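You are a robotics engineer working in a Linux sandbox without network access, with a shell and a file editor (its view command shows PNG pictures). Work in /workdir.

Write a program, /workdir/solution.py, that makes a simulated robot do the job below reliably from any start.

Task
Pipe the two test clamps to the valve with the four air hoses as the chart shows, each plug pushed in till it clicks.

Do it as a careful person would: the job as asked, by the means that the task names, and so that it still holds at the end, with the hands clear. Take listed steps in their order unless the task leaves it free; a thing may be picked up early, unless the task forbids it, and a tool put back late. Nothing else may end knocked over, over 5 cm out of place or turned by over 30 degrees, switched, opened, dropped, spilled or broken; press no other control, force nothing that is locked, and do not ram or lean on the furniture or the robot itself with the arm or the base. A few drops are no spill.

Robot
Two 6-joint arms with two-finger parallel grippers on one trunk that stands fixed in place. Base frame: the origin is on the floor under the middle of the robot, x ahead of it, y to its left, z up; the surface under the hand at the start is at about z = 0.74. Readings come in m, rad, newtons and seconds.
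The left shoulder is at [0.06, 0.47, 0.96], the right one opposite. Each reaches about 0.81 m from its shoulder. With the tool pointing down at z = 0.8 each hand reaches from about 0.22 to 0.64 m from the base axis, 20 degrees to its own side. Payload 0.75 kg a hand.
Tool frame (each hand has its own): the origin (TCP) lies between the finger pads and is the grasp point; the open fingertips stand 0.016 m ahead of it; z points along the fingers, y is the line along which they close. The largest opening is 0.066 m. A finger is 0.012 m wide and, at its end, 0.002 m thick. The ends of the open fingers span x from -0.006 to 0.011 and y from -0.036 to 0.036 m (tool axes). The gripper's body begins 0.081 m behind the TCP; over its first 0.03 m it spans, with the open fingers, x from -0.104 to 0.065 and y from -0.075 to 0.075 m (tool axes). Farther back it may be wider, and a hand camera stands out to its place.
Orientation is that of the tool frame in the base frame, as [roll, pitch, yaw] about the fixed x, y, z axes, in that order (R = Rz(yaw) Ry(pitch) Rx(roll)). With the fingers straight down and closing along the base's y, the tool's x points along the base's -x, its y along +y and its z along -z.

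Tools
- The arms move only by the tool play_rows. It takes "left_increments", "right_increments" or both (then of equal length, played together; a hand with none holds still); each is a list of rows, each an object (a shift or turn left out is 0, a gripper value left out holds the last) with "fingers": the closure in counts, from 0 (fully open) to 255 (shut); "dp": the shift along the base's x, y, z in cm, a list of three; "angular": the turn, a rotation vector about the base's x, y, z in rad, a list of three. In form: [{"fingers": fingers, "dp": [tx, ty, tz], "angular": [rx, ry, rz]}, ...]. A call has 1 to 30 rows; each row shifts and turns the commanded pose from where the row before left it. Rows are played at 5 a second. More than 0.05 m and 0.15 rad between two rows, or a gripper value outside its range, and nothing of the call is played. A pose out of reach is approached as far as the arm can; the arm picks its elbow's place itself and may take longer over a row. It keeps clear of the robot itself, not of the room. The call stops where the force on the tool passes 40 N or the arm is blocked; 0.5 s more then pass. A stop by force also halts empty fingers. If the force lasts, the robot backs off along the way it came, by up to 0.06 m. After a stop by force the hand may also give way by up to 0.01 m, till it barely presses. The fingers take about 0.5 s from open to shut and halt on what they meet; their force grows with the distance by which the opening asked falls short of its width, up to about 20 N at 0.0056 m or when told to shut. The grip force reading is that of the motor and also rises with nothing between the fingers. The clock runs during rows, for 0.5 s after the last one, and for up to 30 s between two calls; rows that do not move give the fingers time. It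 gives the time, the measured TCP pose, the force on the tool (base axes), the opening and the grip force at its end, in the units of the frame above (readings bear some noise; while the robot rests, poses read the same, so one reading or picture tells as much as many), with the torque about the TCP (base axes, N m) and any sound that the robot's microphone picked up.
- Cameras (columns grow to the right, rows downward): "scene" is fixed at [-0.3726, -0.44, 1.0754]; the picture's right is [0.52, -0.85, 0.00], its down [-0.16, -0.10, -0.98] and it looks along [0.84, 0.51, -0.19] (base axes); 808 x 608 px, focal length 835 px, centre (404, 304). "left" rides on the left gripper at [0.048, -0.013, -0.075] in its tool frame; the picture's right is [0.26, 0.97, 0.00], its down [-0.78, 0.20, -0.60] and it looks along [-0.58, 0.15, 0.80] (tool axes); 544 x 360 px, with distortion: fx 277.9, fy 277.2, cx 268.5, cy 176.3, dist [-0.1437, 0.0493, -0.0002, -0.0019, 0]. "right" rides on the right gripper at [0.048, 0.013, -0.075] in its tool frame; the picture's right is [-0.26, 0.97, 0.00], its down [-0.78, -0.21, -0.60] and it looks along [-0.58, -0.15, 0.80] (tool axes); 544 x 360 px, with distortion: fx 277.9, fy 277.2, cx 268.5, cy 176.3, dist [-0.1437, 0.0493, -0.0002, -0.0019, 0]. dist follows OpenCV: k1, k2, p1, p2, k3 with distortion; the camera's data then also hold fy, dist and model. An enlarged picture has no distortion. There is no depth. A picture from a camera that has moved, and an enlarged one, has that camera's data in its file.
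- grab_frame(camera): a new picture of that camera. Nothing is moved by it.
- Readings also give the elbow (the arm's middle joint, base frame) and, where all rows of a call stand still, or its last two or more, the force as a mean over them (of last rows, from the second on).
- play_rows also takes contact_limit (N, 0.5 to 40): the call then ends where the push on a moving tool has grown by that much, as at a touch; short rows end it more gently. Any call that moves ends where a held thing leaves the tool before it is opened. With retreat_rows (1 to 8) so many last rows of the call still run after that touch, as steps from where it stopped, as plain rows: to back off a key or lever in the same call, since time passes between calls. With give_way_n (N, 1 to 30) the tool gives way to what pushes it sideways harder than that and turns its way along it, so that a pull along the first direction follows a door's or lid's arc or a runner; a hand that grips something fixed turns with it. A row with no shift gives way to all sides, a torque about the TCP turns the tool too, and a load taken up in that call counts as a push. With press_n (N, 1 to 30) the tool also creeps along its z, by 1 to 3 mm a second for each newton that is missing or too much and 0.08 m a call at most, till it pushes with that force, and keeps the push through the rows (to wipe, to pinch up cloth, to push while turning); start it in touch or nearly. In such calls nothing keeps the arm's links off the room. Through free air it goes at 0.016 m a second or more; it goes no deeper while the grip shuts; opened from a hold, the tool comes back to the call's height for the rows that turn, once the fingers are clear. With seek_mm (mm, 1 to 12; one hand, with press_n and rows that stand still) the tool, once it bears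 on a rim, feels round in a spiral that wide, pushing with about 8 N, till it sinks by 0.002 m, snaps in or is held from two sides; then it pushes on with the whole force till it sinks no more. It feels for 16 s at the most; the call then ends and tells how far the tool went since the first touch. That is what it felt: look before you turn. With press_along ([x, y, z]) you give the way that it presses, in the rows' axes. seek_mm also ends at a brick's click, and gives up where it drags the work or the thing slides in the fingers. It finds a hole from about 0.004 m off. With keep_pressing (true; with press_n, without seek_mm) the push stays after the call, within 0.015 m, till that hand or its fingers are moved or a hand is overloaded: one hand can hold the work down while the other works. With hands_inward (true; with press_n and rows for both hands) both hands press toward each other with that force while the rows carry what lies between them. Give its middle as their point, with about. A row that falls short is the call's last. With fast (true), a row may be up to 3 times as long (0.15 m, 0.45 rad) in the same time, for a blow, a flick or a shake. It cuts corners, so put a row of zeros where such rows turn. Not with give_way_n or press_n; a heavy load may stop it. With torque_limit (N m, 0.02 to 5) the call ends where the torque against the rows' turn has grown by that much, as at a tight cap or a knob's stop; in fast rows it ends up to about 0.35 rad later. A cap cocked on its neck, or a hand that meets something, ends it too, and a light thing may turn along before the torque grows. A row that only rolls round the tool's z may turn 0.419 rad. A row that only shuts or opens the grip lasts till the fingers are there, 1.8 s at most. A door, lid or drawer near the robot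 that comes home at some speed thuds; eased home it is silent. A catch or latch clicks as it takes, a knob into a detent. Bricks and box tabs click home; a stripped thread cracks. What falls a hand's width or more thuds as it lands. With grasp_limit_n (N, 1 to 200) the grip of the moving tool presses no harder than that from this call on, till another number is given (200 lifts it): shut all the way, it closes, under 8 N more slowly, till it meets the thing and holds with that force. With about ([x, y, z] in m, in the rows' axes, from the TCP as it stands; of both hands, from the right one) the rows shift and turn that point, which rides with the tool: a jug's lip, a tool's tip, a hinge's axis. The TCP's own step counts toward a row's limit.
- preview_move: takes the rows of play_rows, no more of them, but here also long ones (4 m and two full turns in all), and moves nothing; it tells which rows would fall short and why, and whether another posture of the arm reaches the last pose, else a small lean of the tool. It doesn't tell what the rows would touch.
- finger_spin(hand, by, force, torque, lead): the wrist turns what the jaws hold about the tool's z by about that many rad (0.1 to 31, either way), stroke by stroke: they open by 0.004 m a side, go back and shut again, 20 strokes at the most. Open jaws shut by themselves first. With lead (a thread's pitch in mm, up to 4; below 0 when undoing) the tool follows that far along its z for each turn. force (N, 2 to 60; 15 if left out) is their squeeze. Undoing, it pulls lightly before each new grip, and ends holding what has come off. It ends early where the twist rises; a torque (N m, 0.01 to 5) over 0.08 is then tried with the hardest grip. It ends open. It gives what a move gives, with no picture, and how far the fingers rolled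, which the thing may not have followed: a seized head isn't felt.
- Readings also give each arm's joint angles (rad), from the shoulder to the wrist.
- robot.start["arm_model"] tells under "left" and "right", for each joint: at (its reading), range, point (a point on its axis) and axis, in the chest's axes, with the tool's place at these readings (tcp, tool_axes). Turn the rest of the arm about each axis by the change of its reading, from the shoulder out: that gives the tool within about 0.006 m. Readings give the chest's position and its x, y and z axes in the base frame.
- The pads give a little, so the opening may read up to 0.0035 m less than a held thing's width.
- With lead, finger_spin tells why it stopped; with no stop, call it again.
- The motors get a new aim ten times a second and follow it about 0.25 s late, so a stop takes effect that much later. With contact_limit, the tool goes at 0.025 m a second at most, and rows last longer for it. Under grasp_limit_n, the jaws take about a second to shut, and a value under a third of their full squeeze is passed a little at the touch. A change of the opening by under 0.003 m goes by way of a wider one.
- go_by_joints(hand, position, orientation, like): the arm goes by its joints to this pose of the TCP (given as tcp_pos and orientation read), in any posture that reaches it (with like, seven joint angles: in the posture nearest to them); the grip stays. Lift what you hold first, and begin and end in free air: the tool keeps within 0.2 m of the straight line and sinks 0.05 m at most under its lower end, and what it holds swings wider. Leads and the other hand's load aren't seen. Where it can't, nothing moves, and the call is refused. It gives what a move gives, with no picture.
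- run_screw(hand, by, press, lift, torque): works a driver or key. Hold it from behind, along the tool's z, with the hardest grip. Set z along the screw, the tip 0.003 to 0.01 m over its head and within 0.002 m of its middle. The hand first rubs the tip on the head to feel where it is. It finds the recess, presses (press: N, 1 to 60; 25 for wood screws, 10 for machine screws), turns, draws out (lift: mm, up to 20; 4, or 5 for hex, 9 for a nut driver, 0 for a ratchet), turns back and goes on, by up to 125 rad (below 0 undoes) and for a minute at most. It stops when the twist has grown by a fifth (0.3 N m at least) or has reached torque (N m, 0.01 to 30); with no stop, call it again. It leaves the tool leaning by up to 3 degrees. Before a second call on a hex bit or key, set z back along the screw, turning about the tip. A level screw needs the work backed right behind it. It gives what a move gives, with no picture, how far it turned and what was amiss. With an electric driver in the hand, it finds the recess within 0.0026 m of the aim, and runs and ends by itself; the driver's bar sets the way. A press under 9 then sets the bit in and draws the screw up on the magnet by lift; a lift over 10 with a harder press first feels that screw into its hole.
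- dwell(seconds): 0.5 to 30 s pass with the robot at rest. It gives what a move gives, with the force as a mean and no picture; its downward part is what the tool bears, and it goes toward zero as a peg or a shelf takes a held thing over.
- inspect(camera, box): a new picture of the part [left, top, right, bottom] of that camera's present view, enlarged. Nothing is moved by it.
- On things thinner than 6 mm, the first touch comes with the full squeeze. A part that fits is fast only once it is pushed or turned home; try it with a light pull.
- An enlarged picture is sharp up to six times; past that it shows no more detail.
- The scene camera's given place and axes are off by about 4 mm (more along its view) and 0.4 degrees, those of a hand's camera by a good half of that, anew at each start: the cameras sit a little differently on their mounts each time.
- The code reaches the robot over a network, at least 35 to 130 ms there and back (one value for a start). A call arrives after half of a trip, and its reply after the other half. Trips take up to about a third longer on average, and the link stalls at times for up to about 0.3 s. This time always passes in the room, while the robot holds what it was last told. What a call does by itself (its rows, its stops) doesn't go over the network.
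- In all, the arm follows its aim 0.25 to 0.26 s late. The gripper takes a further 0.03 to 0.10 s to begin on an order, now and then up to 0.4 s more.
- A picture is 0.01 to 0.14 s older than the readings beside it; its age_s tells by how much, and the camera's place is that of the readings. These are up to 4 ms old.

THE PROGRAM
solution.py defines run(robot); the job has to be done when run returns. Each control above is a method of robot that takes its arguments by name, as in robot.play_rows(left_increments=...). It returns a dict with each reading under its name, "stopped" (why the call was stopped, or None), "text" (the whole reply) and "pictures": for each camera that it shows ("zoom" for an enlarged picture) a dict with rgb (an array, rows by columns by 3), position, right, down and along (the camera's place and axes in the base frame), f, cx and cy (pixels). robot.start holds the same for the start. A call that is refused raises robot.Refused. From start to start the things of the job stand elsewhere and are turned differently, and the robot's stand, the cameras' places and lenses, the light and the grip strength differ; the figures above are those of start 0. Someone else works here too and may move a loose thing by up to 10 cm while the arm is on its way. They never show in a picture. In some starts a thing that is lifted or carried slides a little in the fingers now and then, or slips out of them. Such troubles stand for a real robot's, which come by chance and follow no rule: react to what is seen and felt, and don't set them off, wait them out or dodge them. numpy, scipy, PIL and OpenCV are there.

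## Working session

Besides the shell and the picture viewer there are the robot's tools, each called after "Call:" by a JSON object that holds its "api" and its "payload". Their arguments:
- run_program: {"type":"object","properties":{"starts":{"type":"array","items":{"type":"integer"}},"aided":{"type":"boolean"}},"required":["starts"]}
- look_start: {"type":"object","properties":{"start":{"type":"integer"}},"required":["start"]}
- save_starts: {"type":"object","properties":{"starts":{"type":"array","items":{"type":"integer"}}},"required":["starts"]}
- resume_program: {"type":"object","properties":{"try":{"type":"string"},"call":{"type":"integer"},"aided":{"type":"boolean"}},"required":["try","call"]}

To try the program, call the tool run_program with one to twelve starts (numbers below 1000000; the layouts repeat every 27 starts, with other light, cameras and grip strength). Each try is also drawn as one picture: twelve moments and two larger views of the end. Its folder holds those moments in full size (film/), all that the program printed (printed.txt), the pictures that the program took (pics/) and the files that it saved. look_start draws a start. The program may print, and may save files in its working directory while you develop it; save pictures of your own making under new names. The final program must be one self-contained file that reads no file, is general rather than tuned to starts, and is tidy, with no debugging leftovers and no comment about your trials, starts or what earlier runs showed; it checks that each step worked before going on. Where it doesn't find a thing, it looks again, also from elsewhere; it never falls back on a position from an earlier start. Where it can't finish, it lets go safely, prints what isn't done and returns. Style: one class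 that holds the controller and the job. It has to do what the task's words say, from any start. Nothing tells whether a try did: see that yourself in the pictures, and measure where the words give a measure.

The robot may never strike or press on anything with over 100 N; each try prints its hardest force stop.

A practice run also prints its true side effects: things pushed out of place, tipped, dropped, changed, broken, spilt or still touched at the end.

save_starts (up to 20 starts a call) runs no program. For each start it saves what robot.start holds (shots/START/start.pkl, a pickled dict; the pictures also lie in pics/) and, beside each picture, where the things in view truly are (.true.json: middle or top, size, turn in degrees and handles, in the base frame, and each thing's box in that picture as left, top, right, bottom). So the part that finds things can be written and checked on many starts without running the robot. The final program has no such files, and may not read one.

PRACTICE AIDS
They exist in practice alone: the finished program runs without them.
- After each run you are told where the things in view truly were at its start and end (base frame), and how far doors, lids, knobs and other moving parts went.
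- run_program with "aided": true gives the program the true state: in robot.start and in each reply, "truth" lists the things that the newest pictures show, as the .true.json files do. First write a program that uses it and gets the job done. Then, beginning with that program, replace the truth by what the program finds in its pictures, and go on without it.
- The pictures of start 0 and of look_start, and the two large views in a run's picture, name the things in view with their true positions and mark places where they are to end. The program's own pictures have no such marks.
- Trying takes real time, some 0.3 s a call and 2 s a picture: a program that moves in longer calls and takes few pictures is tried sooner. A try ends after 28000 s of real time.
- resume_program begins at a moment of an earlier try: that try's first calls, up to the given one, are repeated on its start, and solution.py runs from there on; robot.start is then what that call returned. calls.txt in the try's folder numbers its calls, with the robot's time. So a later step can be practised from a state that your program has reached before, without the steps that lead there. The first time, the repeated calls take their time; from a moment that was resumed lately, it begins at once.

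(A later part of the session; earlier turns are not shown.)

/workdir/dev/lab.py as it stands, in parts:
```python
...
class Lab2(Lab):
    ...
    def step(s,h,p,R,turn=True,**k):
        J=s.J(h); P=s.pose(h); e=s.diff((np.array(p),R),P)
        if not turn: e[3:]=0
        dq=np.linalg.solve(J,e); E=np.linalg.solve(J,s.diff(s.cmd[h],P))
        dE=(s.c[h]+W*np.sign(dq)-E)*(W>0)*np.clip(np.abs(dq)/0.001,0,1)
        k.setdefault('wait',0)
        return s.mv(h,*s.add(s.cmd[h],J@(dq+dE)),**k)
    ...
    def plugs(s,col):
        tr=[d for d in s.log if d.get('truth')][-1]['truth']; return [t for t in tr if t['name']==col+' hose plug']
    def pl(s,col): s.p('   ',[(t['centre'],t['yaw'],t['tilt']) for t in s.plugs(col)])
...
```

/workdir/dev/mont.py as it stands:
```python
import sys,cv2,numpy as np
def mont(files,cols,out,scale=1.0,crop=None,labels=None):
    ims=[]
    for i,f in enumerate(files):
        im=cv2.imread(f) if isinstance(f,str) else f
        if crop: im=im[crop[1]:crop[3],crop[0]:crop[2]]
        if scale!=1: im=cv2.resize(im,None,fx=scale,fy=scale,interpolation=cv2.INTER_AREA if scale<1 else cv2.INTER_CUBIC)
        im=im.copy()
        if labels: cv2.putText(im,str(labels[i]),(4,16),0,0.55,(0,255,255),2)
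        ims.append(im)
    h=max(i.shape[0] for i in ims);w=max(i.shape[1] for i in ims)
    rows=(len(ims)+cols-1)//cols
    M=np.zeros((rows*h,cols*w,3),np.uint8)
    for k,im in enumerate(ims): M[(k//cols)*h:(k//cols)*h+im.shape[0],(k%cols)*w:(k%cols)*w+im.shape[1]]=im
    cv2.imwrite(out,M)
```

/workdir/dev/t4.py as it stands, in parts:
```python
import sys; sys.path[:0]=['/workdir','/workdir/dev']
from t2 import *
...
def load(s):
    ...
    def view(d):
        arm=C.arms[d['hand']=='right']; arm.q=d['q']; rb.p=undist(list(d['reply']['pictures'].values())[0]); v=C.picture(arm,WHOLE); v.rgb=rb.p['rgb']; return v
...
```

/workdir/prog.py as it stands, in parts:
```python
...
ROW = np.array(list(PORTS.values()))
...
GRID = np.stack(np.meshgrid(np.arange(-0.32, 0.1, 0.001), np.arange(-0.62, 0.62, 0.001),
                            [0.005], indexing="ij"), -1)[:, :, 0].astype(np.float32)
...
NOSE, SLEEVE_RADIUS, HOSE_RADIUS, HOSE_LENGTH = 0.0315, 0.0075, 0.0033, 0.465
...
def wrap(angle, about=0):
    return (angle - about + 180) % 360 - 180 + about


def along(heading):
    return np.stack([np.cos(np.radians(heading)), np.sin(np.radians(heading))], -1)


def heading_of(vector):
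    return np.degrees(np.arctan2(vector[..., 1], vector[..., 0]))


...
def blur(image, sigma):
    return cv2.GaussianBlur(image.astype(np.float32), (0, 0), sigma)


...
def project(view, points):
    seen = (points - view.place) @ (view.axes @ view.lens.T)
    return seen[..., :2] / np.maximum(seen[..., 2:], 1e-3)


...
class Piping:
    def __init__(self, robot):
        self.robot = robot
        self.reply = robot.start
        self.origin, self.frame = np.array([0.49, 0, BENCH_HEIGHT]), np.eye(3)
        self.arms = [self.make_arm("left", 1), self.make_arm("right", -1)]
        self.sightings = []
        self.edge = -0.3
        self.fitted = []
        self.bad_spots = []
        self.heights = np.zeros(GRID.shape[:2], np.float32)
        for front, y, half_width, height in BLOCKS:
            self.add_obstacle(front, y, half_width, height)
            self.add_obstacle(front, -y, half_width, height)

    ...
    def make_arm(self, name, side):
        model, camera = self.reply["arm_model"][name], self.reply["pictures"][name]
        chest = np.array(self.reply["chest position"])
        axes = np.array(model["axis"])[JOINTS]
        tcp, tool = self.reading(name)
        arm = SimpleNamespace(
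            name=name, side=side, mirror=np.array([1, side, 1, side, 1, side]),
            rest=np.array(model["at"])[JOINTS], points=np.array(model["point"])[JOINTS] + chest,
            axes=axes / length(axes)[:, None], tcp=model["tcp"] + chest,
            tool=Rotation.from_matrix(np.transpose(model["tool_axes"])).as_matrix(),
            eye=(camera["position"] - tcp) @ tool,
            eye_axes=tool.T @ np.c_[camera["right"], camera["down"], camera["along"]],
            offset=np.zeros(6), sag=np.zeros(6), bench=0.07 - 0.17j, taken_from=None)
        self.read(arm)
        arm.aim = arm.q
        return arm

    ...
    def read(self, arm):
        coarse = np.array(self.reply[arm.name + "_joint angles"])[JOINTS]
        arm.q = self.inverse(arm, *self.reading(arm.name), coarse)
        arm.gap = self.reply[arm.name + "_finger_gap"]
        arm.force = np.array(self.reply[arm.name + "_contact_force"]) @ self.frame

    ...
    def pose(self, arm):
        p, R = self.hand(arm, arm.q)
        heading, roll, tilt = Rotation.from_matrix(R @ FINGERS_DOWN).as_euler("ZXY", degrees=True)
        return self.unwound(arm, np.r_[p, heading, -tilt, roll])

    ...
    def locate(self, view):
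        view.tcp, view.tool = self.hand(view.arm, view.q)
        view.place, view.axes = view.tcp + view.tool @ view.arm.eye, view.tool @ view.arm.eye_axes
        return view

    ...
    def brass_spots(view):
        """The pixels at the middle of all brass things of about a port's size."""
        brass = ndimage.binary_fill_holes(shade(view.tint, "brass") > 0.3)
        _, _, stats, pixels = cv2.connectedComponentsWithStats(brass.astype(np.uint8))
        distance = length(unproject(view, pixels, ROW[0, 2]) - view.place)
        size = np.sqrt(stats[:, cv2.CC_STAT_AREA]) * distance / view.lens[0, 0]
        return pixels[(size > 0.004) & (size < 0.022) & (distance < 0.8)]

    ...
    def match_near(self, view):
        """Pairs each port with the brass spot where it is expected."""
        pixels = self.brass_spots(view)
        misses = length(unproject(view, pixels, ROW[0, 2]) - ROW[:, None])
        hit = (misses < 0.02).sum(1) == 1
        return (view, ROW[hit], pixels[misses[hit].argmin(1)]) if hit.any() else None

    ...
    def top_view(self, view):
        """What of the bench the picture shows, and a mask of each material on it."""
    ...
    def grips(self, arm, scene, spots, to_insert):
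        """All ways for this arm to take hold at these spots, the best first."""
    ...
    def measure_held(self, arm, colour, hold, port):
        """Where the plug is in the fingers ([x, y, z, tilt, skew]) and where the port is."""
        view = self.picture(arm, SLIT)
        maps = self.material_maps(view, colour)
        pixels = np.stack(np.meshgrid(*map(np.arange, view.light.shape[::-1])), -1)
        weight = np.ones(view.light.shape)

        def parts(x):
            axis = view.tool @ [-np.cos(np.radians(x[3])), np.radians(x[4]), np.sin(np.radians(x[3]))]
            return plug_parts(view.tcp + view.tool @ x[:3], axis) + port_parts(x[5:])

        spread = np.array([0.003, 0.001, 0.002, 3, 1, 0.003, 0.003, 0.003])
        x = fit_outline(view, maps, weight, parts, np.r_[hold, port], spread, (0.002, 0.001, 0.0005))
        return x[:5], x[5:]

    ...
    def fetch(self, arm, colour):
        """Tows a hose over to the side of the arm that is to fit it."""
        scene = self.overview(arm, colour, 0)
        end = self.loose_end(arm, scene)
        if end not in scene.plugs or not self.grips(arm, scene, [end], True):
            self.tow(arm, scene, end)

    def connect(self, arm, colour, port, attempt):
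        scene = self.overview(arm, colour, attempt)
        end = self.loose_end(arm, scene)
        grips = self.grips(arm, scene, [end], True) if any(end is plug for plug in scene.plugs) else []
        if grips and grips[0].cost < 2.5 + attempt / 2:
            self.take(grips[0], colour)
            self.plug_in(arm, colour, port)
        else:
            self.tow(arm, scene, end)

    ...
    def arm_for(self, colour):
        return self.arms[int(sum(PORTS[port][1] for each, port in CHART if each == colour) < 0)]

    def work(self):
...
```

View /workdir/tmp/p1.png

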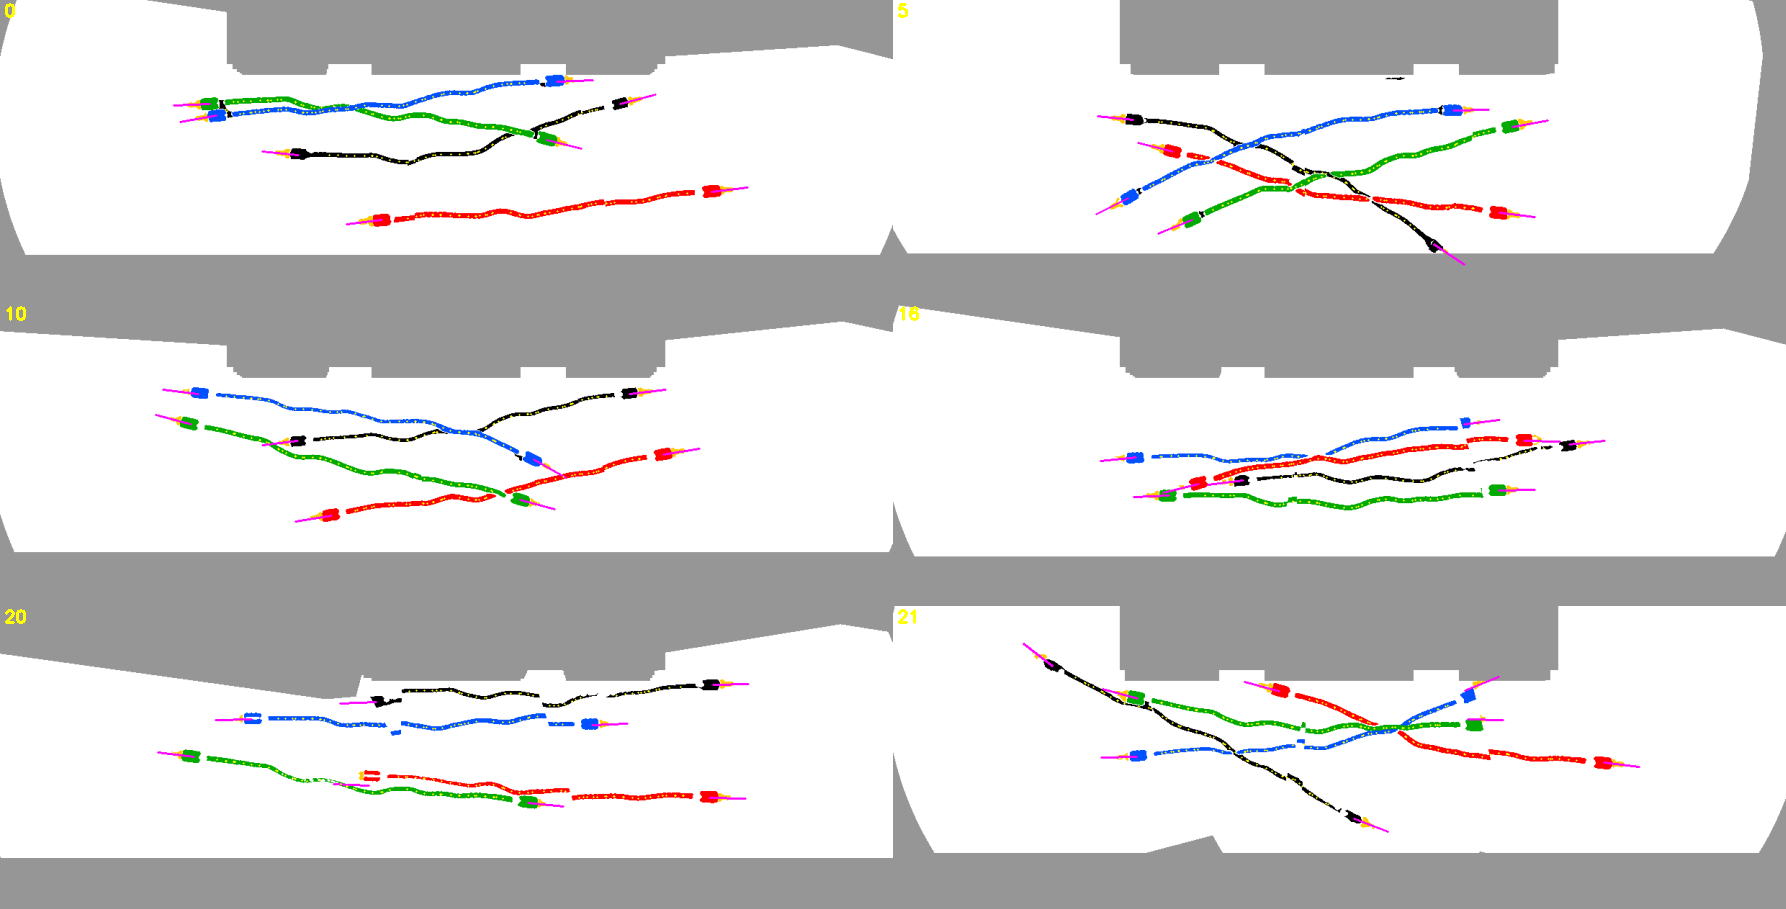

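```bash
cd /workdir && python3 - <<'E'
s=open('prog.py').read()
s=s.replace("if end not in scene.plugs or not self.grips(arm, scene, [end], True):","if end.radius != SLEEVE_RADIUS or not self.grips(arm, scene, [end], True):")
s=s.replace("if any(end is plug for plug in scene.plugs) else []","if end.radius == SLEEVE_RADIUS else []")
s=s.replace("        pixels = np.stack(np.meshgrid(*map(np.arange, view.light.shape[::-1])), -1)\n        weight = np.ones(view.light.shape)\n","        weight = np.ones(view.light.shape)\n")
open('prog.py','w').write(s)
E
cat > dev/tracer.py <<'E'
"""dev harness: runs prog.Piping with logging, overlays, snapshots"""
import sys,os,time,pickle,traceback,importlib
sys.path[:0]=['/workdir','/workdir/dev']
import prog
from prog import *
np.set_printoptions(precision=1,suppress=True,linewidth=220)
BG={'blue':(255,80,0),'black':(0,0,0),'green':(0,170,0),'red':(0,0,255),'brass':(0,200,255)}
MM=np.array([1000,1000,1000,1,1,1])
def px(p): return (int((p[1]-GRID[0,0,1])*1000),int((p[0]-GRID[0,0,0])*1000))
class Rec:
    def __init__(s,robot,n=0): s._r=robot; s.start=robot.start; s.Refused=robot.Refused; s.log=[]; s.n=n; s.truth=[]; s.rgb=None
    def __getattr__(s,k):
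        f=getattr(s._r,k)
        def g(**kw):
            r=f(**kw); s.n+=1
            if r.get('pictures'): s.rgb=list(r['pictures'].values())[0]['rgb']; s.truth=r.get('truth') or []
            t=r.get('text','')
            for l in t.split('\n'):
                if 'heard' in l: P('   HEARD',l)
            if r.get('stopped'): P('   STOPPED',r['stopped'])
            return r
        return g
OUT=None; RB=None
def P(*a):
    if OUT: print(f'[{RB.n}]',*a,file=OUT,flush=True)
def overlay(view,parts,col,im):
    k=im.shape[1]/view.light.shape[1]
    for m,pts in parts:
        cv2.polylines(im,[cv2.convexHull(np.rint(((project(view,pts)+.5)*k-.5)*16).astype(np.int32))],True,col,1,cv2.LINE_AA,4)
_fit=prog.fit_outline
def fit(view,maps,weight,parts_of,start,*a,**k):
    t=time.time(); x=_fit(view,maps,weight,parts_of,start,*a,**k)
    if OUT:
        im=np.ascontiguousarray(view.rgb[...,::-1]); overlay(view,parts_of(start),(0,255,255),im); overlay(view,parts_of(x),(255,0,255),im)
        cv2.imwrite(f'v{RB.n:04d}_fit.jpg',im)
    return x
prog.fit_outline=fit
class T(Piping):
    def picture(s,arm,*a,**k):
        v=super().picture(arm,*a,**k); v.rgb=s.robot.rgb; v.n=s.robot.n; v.truth=s.robot.truth
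        pickle.dump(v if 0 else dict(q=v.q,gap=v.gap,arm=arm.name,lens=v.lens,tcp=v.tcp,tool=v.tool,place=v.place,axes=v.axes,bench=arm.bench,eye=arm.eye,eye_axes=arm.eye_axes,truth=v.truth,origin=s.origin,frame=s.frame,rgb=v.rgb),open(f'view{v.n:04d}.pkl','wb'))
        return v
    def true_plugs(s,view,colour):
        return [((np.array(t['centre'])-s.origin)@s.frame,t['yaw']+90) for t in view.truth if t['name']==colour+' hose plug']
    def find_rig(s):
        super().find_rig(); P('rig',s.origin*1000,heading_of(s.frame[:,0]).round(1),'edge',s.edge,[np.degrees(a.offset) for a in s.arms],[np.round(a.bench,2) for a in s.arms])
    def scene(s,views,colour,*a,**k):
        S=super().scene(views,colour,*a,**k)
        im=np.full(GRID.shape,150,np.uint8); known=np.zeros(GRID.shape[:2],bool)
        for v in views:
            seen,sh=s.top_view(v); f=seen&~known; im[f]=255
            for n in sh: im[f&sh[n]]=BG[n]
            known|=seen
        for p in S.plugs: cv2.line(im,px(p.place),px(p.place[:2]+.05*along(p.heading)),(255,0,255),2)
        for p in S.bits: cv2.circle(im,px(p.place),1,(0,255,255),-1)
        s._im=im
        if len(views)>1: s._imn=s.robot.n; cv2.imwrite(f'v{s.robot.n:04d}_top.png',im[::-1,::-1])
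        P('  scene',colour,len(views),[(np.round(p.place[:2]*1000),int(p.heading),round(float(p.score),2)) for p in S.plugs],len(S.bits),'| true',[(np.round(p[:3]*1000),int(wrap(h))) for p,h in s.true_plugs(views[-1],colour)])
        return S
    def plan_tow(s,*a,**k):
        t=time.time(); r=super().plan_tow(*a,**k); g,goal=r[:2]
        P('  tow plan',g.arm.name,'r',g.spot.radius,g.pose*MM,'open',round(g.opening*1000),'cost',round(g.cost,2),'->',goal*MM,round(time.time()-t,1))
        im=s._im; cv2.arrowedLine(im,px(g.pose),px(goal),(0,120,255),2,tipLength=.05); cv2.imwrite(f'v{s._imn:04d}_top.png',im[::-1,::-1]); return r
    def look_closely(s,*a,**k):
        g=super().look_closely(*a,**k); P('  close',g.pose*MM,'open',round(g.opening*1000),'cost',round(g.cost,2)); return g
    def take(s,grip,*a,**k):
        P(' take',grip.arm.name,grip.spot.radius,grip.pose*MM,'cost',round(grip.cost,2)); g=super().take(grip,*a,**k)
        P('  taken err',(grip.arm.taken_from-g.pose)*MM,'gap',round(grip.arm.gap*1000,1)); return g
    def measure_held(s,arm,colour,hold,port,*a,**k):
        t=time.time(); r=super().measure_held(arm,colour,hold,port,*a,**k); P('  held',r[0]*[1000,1000,1000,1,1],'port',r[1]*1000,'pose',s.pose(arm)*MM,'gap',round(arm.gap*1000,1),round(time.time()-t,1)); return r
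    def aim(s,arm,aims,*a,**k):
        super().aim(arm,aims,*a,**k)
        if getattr(s,'_verbose',0): P('     ',s.pose(arm)*MM,'F',arm.force,'gap',round(arm.gap*1000,1))
    def verbose(s,f,*a,**k):
        s._verbose=1
        try: return f(*a,**k)
        finally: s._verbose=0
    def push(s,arm,mouth,*a,**k):
        P('  push from',s.pose(arm)*MM,'mouth',mouth*MM,'F',arm.force); r=s.verbose(super().push,arm,mouth,*a,**k); P('  pushed',r); return r
    def pull(s,arm,*a,**k):
        r=super().pull(arm,*a,**k); P('  pull',a,'back',round(r*1000,1),'F',arm.force); return r
    def let_go(s,arm,*a,**k):
        P('  let go',arm.name,s.pose(arm)*MM,'gap',round(arm.gap*1000,1)); super().let_go(arm,*a,**k)
    def recover(s):
        P('  RECOVER',repr(sys.exc_info()[1])); super().recover()
    def attempt(s,step,*a):
        s.snap(); P('ATTEMPT',step.__name__,[getattr(x,'name',x) for x in a],'t',round(s.reply['time'])); return super().attempt(step,*a)
    def snap(s):
        d={k:v for k,v in s.__dict__.items() if k not in('robot','sightings','_im')}; d['reply']={k:v for k,v in d['reply'].items() if k!='pictures'}
        pickle.dump(d,open(f'snap{s.robot.n}.pkl','wb'))
def main(robot,script=None,resume=None):
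    global OUT,RB
    OUT=open('out.txt','w'); RB=Rec(robot,resume[1] if resume else 0); t0=time.time()
    try:
        if resume:
            C=T.__new__(T); C.__dict__.update(pickle.load(open(f'/workdir/runs/{resume[0]}/snap{resume[1]}.pkl','rb'))); C.robot=RB
        else: C=T(RB)
        script(C) if script else C.work()
        P('END fitted',C.fitted,'t',C.reply['time'],'real',round(time.time()-t0)); print('fitted',len(C.fitted))
    except BaseException:
        P(traceback.format_exc()); print(traceback.format_exc()[-600:])
E
cat > solution.py <<'E'
import sys; sys.path[:0]=['/workdir/dev']
import tracer
def script(C):
    C.find_rig()
    for colour in tracer.COLOURS:
        C.attempt(C.fetch, C.arm_for(colour), colour)
    C.snap()
def run(robot): tracer.main(robot,script)
E
cat > dev/vm.py <<'E'
import sys,glob,os; sys.path.insert(0,'/workdir/dev')
from mont import mont
import cv2
# vm.py run pattern [slice] cols width
run=sys.argv[1]; run=sorted(glob.glob('/workdir/runs/'+run+'*'))[-1]
fs=sorted(glob.glob(run+'/'+sys.argv[2]))
sel=eval('fs'+sys.argv[3]) if sys.argv[3].startswith('[') else [f for f in fs if ''.join(c for c in os.path.basename(f) if c.isdigit()).lstrip('0') in sys.argv[3].split(',')]
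cols=int(sys.argv[4]); w=int(sys.argv[5]); ims=[]
for f in sel:
    im=cv2.imread(f); k=w/im.shape[1]; ims.append(cv2.resize(im,None,fx=k,fy=k,interpolation=cv2.INTER_AREA))
mont(ims,cols,'/workdir/tmp/p1.png',1,None,[os.path.basename(f)[:-4] for f in sel])
E
```

```text
(no output)
```

Call:
{"api": "run_program", "payload": {"starts": [0], "aided": true}}

```text
start 0: the program ran to its end; ended at 132 s after 99 calls; force stops 0; side effects: none; picture: runs/012_start0/film.png
truly, at the start (base frame, m): blue air hose middle [0.446, 0.097, 0.746]; blue hose plug middle [0.424, 0.334, 0.747], turned 7.0 degrees; blue hose plug middle [0.475, -0.14, 0.747], turned -176.0 degrees; black air hose middle [0.389, -0.012, 0.743]; black hose plug middle [0.372, 0.224, 0.747], turned -2.0 degrees; black hose plug middle [0.449, -0.241, 0.747], turned -166.0 degrees; green air hose middle [0.428, 0.107, 0.745]; green hose plug middle [0.441, 0.345, 0.747], turned 5.0 degrees; green hose plug middle [0.393, -0.129, 0.748], turned 166.0 degrees; red air hose middle [0.3, -0.13, 0.743]; red hose plug middle [0.329, -0.366, 0.747], turned -174.0 degrees
truly, at the end (base frame, m): blue air hose middle [0.356, 0.064, 0.745]; blue hose plug middle [0.338, 0.301, 0.748], turned 7.0 degrees; blue hose plug middle [0.371, -0.175, 0.748], turned -178.0 degrees; black air hose middle [0.294, 0.243, 0.745]; black hose plug middle [0.215, 0.467, 0.737], turned 33.0 degrees; black hose plug middle [0.346, 0.011, 0.748], turned -174.0 degrees; green air hose middle [0.351, -0.236, 0.749]; green hose plug middle [0.401, -0.003, 0.748], turned -10.0 degrees; green hose plug middle [0.309, -0.47, 0.749], turned 168.0 degrees; red air hose middle [0.3, -0.13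, 0.743]; red hose plug middle [0.281, 0.108, 0.748], turned 6.0 degrees; red hose plug middle [0.329, -0.366, 0.748], turned -174.0 degrees
fitted 0
```

```bash
cd /workdir && cat runs/012_start0/out.txt; python3 dev/vm.py 012 'v*top.png' '[:]' 2 800
```

```text
[26] rig [487.6   9.2 739. ] 0.2 edge -0.243 [array([ 0.7, -0.5,  0.6, -1.6, -1.7, -2.3]), array([-1.2, -0.3,  0.6,  0.9, -1.4,  2.3])] [np.complex64(0.06-0.16j), np.complex64(0.01-0.14j)]
[26] ATTEMPT fetch ['left', 'blue'] t 38
[28]   scene blue 2 [(array([-60., 318.]), 100, 1.72)] 55 | true [(array([-63., 325.,   8.]), 97), (array([ -13., -149.,    8.]), -86)]
[30]   scene blue 4 [(array([-60., 318.]), 100, 1.72)] 55 | true [(array([-63., 325.,   8.]), 97), (array([ -13., -149.,    8.]), -86)]
[30]   tow plan left r 0.0033 [-56.5 273.3  16.   94.4   0.    0. ] open 15 cost 1.0 -> [-170.   530.    20.   103.9    0.     0. ] 0.5
[30]  take left 0.0033 [-56.5 273.3  16.   94.4   0.    0. ] cost 1.0
[34]   scene blue 1 [] 11 | true [(array([-63., 325.,   8.]), 97), (array([ -13., -149.,    8.]), -86)]
[34]   close [-54.4 272.4  16.   95.3   0.    0. ] open 16 cost 3.0
[44]   taken err [ 2.5  0.2  2.4 -0.2 -0.1 -0.1] gap 4.8
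[45]   let go left [-172.1  528.1   25.7  104.1    0.    -0.7] gap 4.8
[49] ATTEMPT fetch ['left', 'black'] t 65
[52]   scene black 2 [(array([-114.,  206.]), 88, 2.0)] 45 | true [(array([-115.,  216.,    9.]), 89), (array([ -39., -248.,    9.]), -76)]
[54]   scene black 4 [(array([-114.,  206.]), 88, 2.0), (array([ -28., -238.]), -76, 1.83)] 53 | true [(array([-115.,  216.,    9.]), 89), (array([ -39., -248.,    9.]), -76)]
[54]   tow plan left r 0.0033 [-116.4   91.8   16.    70.2    0.     0. ] open 17 cost 1.0 -> [-190.   370.    20.   104.9    0.     0. ] 1.2
[54]  take left 0.0033 [-116.4   91.8   16.    70.2    0.     0. ] cost 1.0
[58]   scene black 1 [] 13 | true [(array([-115.,  216.,    9.]), 89), (array([ -39., -248.,    9.]), -76)]
[58]   close [-116.2   91.3   16.    71.4    0.     0. ] open 17 cost 3.0
[68]   taken err [ 1.2 -0.3  2.7  0.2 -0.2 -0.1] gap 4.8
[69]   let go left [-190.4  367.2   27.1  105.3    0.1   -0.5] gap 4.8
[73] ATTEMPT fetch ['right', 'red'] t 97
[75]   scene red 2 [(array([-192.,  107.]), 92, 1.78), (array([-151., -365.]), -84, 1.89)] 53 | true [(array([-160., -375.,    9.]), -84)]
[75] ATTEMPT fetch ['right', 'green'] t 97
[77]   scene green 2 [(array([-170.,  -75.]), -112, 1.78)] 30 | true [(array([-28., 351.,   9.]), 95), (array([-185.,  -89.,    9.]), -112)]
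[80]   scene green 4 [(array([-170.,  -75.]), -112, 1.78), (array([-185.,  -95.]), -108, 1.83), (array([-27., 346.]), 92, 1.94)] 51 | true [(array([-28., 351.,   9.]), 95), (array([-185.,  -89.,    9.]), -112)]
[80]   tow plan right r 0.0033 [-152.6  -34.6   16.    66.3    0.     0. ] open 17 cost 1.0 -> [-170.  -430.    20.    79.6    0.     0. ] 1.0
[80]  take right 0.0033 [-152.6  -34.6   16.    66.3    0.     0. ] cost 1.0
[84]   scene green 1 [] 11 | true [(array([-28., 351.,   9.]), 95), (array([-185.,  -89.,    9.]), -112)]
[84]   close [-153.6  -42.2   16.    67.4    0.     0. ] open 17 cost 3.0
[94]   taken err [ 2.5  0.6  0.6  0.2  0.5 -0.2] gap 4.8
[95]   let go right [-166.8 -427.6   27.1   79.6   -0.1    1.3] gap 4.8
[99] END fitted [] t 132.2 real 215
```

View /workdir/tmp/p1.png

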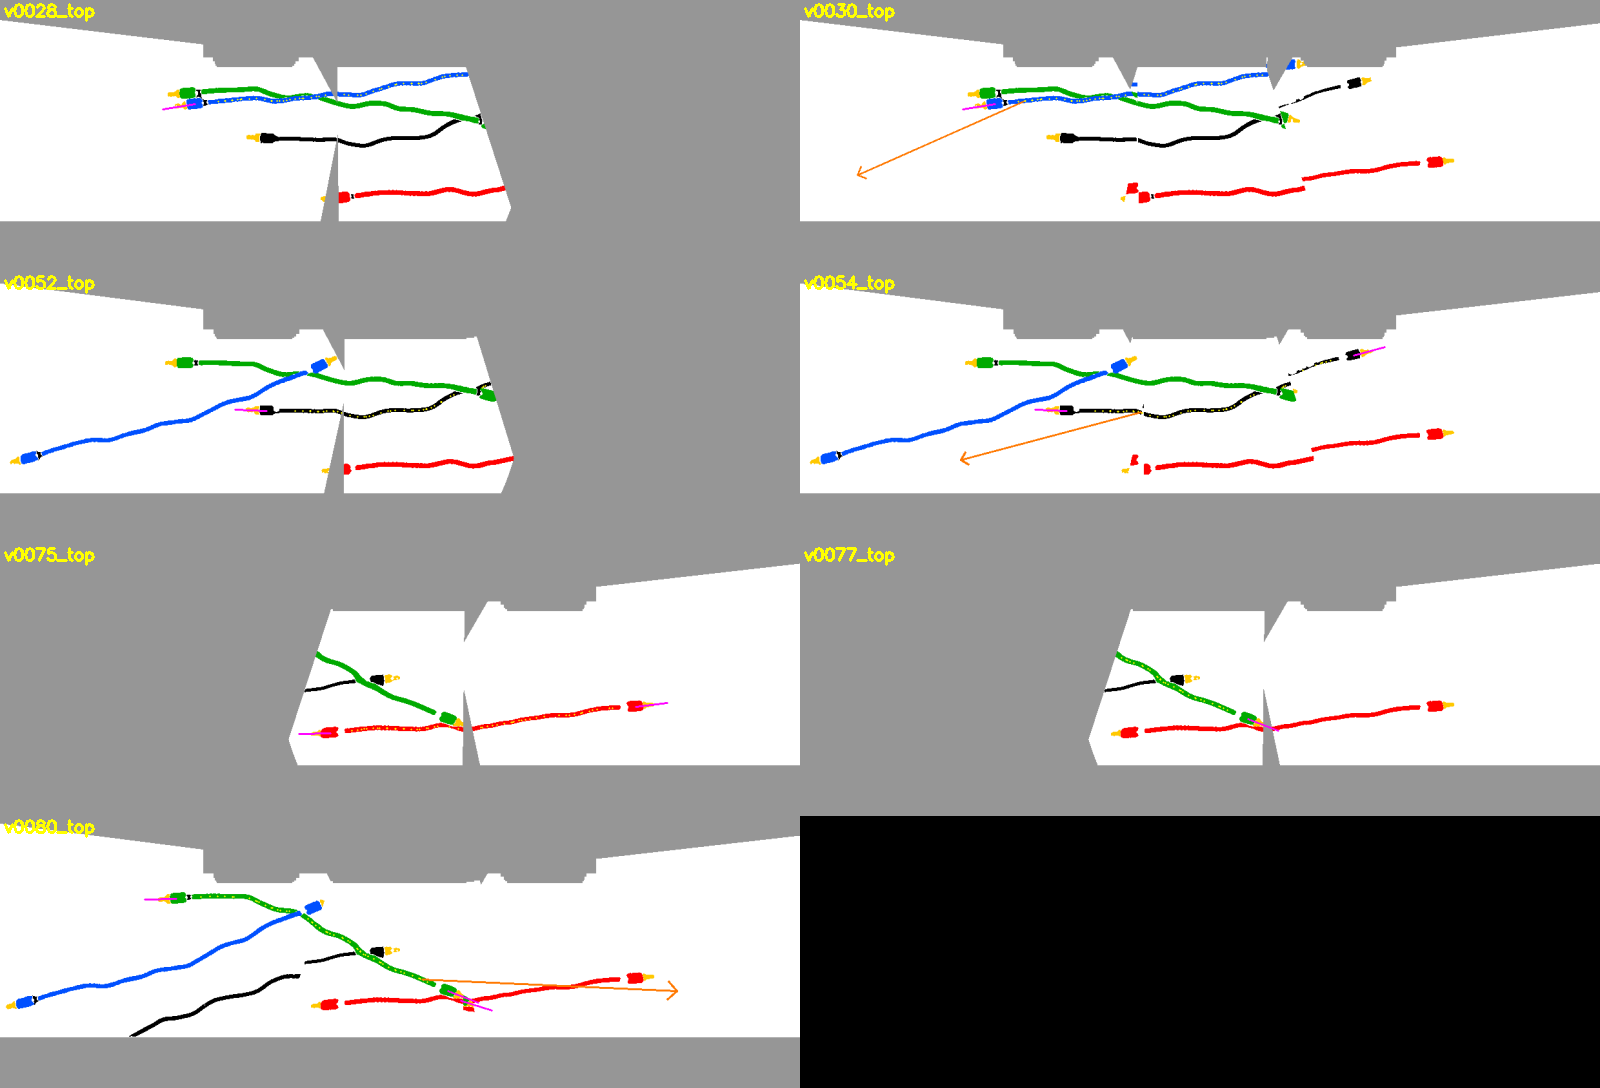

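View /workdir/runs/012_start0/film.png

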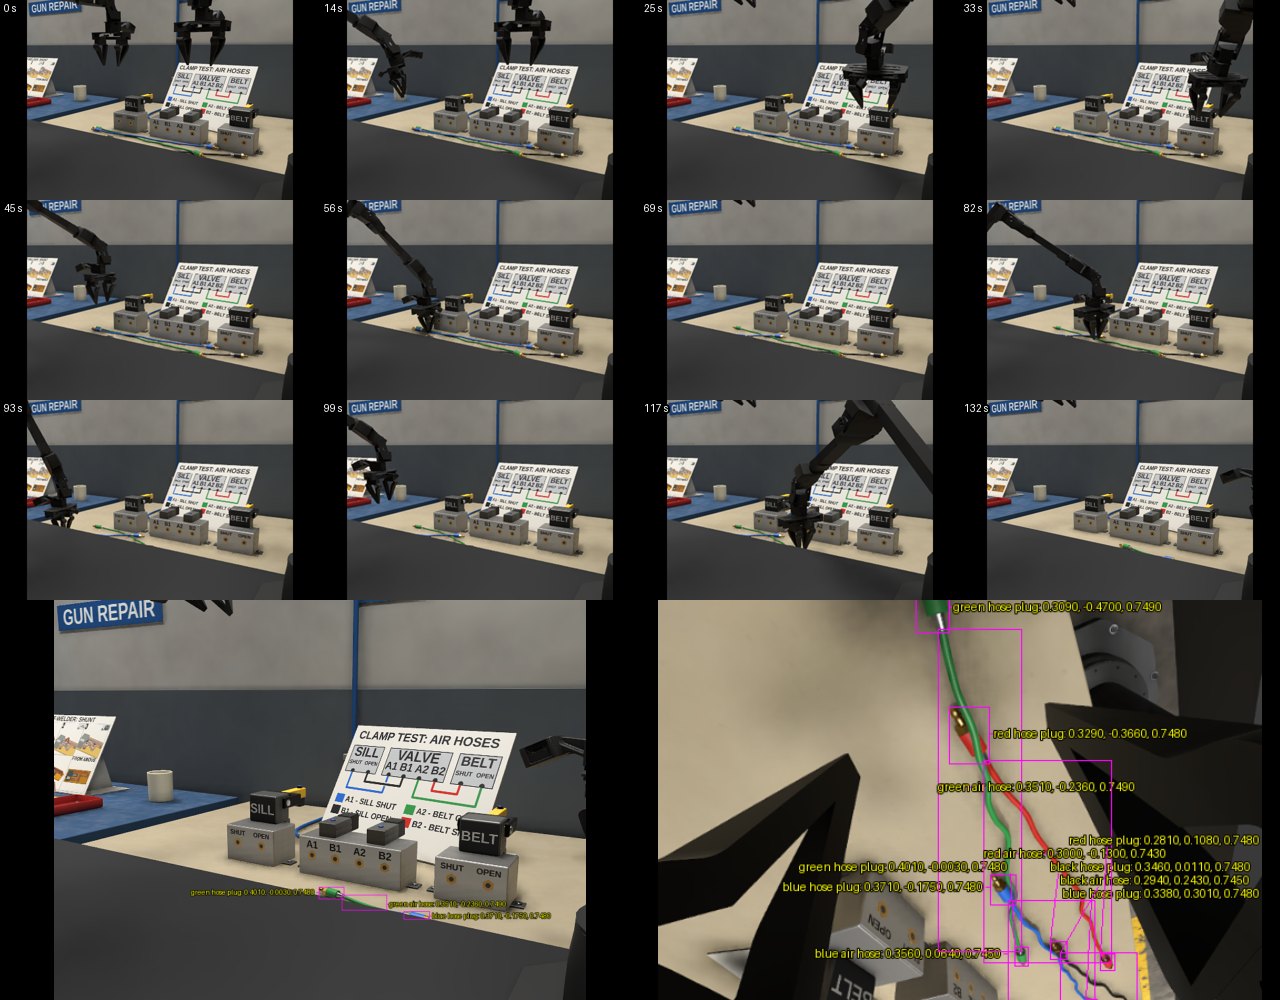

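```bash
cd /workdir && cat > dev/vw.py <<'E'
import sys,glob,pickle; sys.path[:0]=['/workdir','/workdir/dev']
from prog import *
from mont import mont
np.set_printoptions(precision=1,suppress=True,linewidth=220)
def rundir(r): return sorted(glob.glob('/workdir/runs/'+r+'*'))[-1]
def state(run,n=None):
    fs=sorted(glob.glob(rundir(run)+'/snap*.pkl'),key=lambda f:int(f.split('snap')[-1][:-4]))
    if n is not None: fs=[f for f in fs if int(f.split('snap')[-1][:-4])<=n] or fs[:1]
    C=Piping.__new__(Piping); C.__dict__.update(pickle.load(open(fs[-1],'rb'))); C.sightings=[]; return C
def view(C,run,n,bench=None):
    d=pickle.load(open(rundir(run)+f'/view{n:04d}.pkl','rb')); arm=C.arms[d['arm']=='right']
    red, green, blue = np.moveaxis(np.log(blur(d["rgb"], 0.6) + 10), -1, 0)
    v=SimpleNamespace(**{**d,'arm':arm},light=(red+green+blue)/3,tint=red-green+1j*(blue-green)-(d['bench'] if bench is None else bench),n=n)
    return v
def views(run): return [int(f[-8:-4]) for f in sorted(glob.glob(rundir(run)+'/view*.pkl'))]
E
cat > dev/t5.py <<'E'
from vw import *
run=sys.argv[1]; C=state(run,26); ims=[]
for n in views(run)[:12]:
    v=C.locate(view(C,run,n)); im=np.ascontiguousarray(v.rgb[...,::-1])
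    for p in C.brass_spots(v): cv2.circle(im,tuple(np.rint(p).astype(int)),5,(0,0,255))
    for p in project(v,ROW): cv2.drawMarker(im,tuple(np.rint(p).astype(int)),(0,255,0),0,6)
    m=C.match_near(v)
    print(n,v.arm.name,v.lens[0],im.shape,None if m is None else (project(v,m[1])-m[2]).round(1).tolist())
    ims.append(im)
mont(ims,3,'tmp/p1.png')
E
python3 dev/t5.py 012; sed -n 1,8p runs/012_start0/calls.txt | cut -c1-200
```

```text
3 left [247.1   0.  266.5] (358, 544, 3) [[0.6, -0.4], [0.5, -0.3], [0.6, -0.2], [0.4, -0.1], [0.9, -0.9], [0.8, 0.0], [1.2, 0.2], [1.6, 0.3]]
5 left [247.1   0.  266.5] (358, 544, 3) [[-0.4, 0.2], [-0.5, 0.0], [-0.1, -0.3], [0.3, -0.1], [-7.1, 0.2]]
7 left [247.1   0.  266.5] (358, 544, 3) [[-0.8, -0.3], [-0.6, -0.6]]
9 left [247.1   0.  266.5] (358, 544, 3) [[-0.6, -0.4], [-0.9, -0.5], [1.2, 3.6], [-1.4, -1.0]]
11 left [247.1   0.  266.5] (358, 544, 3) [[0.6, -0.1], [0.5, -0.3], [2.0, -2.2]]
13 left [247.1   0.  266.5] (358, 544, 3) None
16 right [247.1   0.  266.5] (358, 544, 3) [[-2.0, -0.6], [2.7, -1.2], [-0.3, -0.5]]
18 right [247.1   0.  266.5] (358, 544, 3) [[6.8, 0.4], [4.1, 0.0]]
20 right [247.1   0.  266.5] (358, 544, 3) [[0.8, -0.7], [0.7, -0.5], [-2.4, 0.6]]
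22 right [247.1   0.  266.5] (358, 544, 3) [[-1.7, 2.2], [-0.5, 1.1], [-1.2, 2.7], [0.8, 1.8]]
24 right [247.1   0.  266.5] (358, 544, 3) None
26 right [247.1   0.  266.5] (358, 544, 3) None
1 1.3 s play_rows
2 3.2 s play_rows
3 3.3 s inspect
4 5.8 s play_rows
5 6.0 s inspect
6 8.4 s play_rows
7 8.6 s inspect
8 10.5 s play_rows
```

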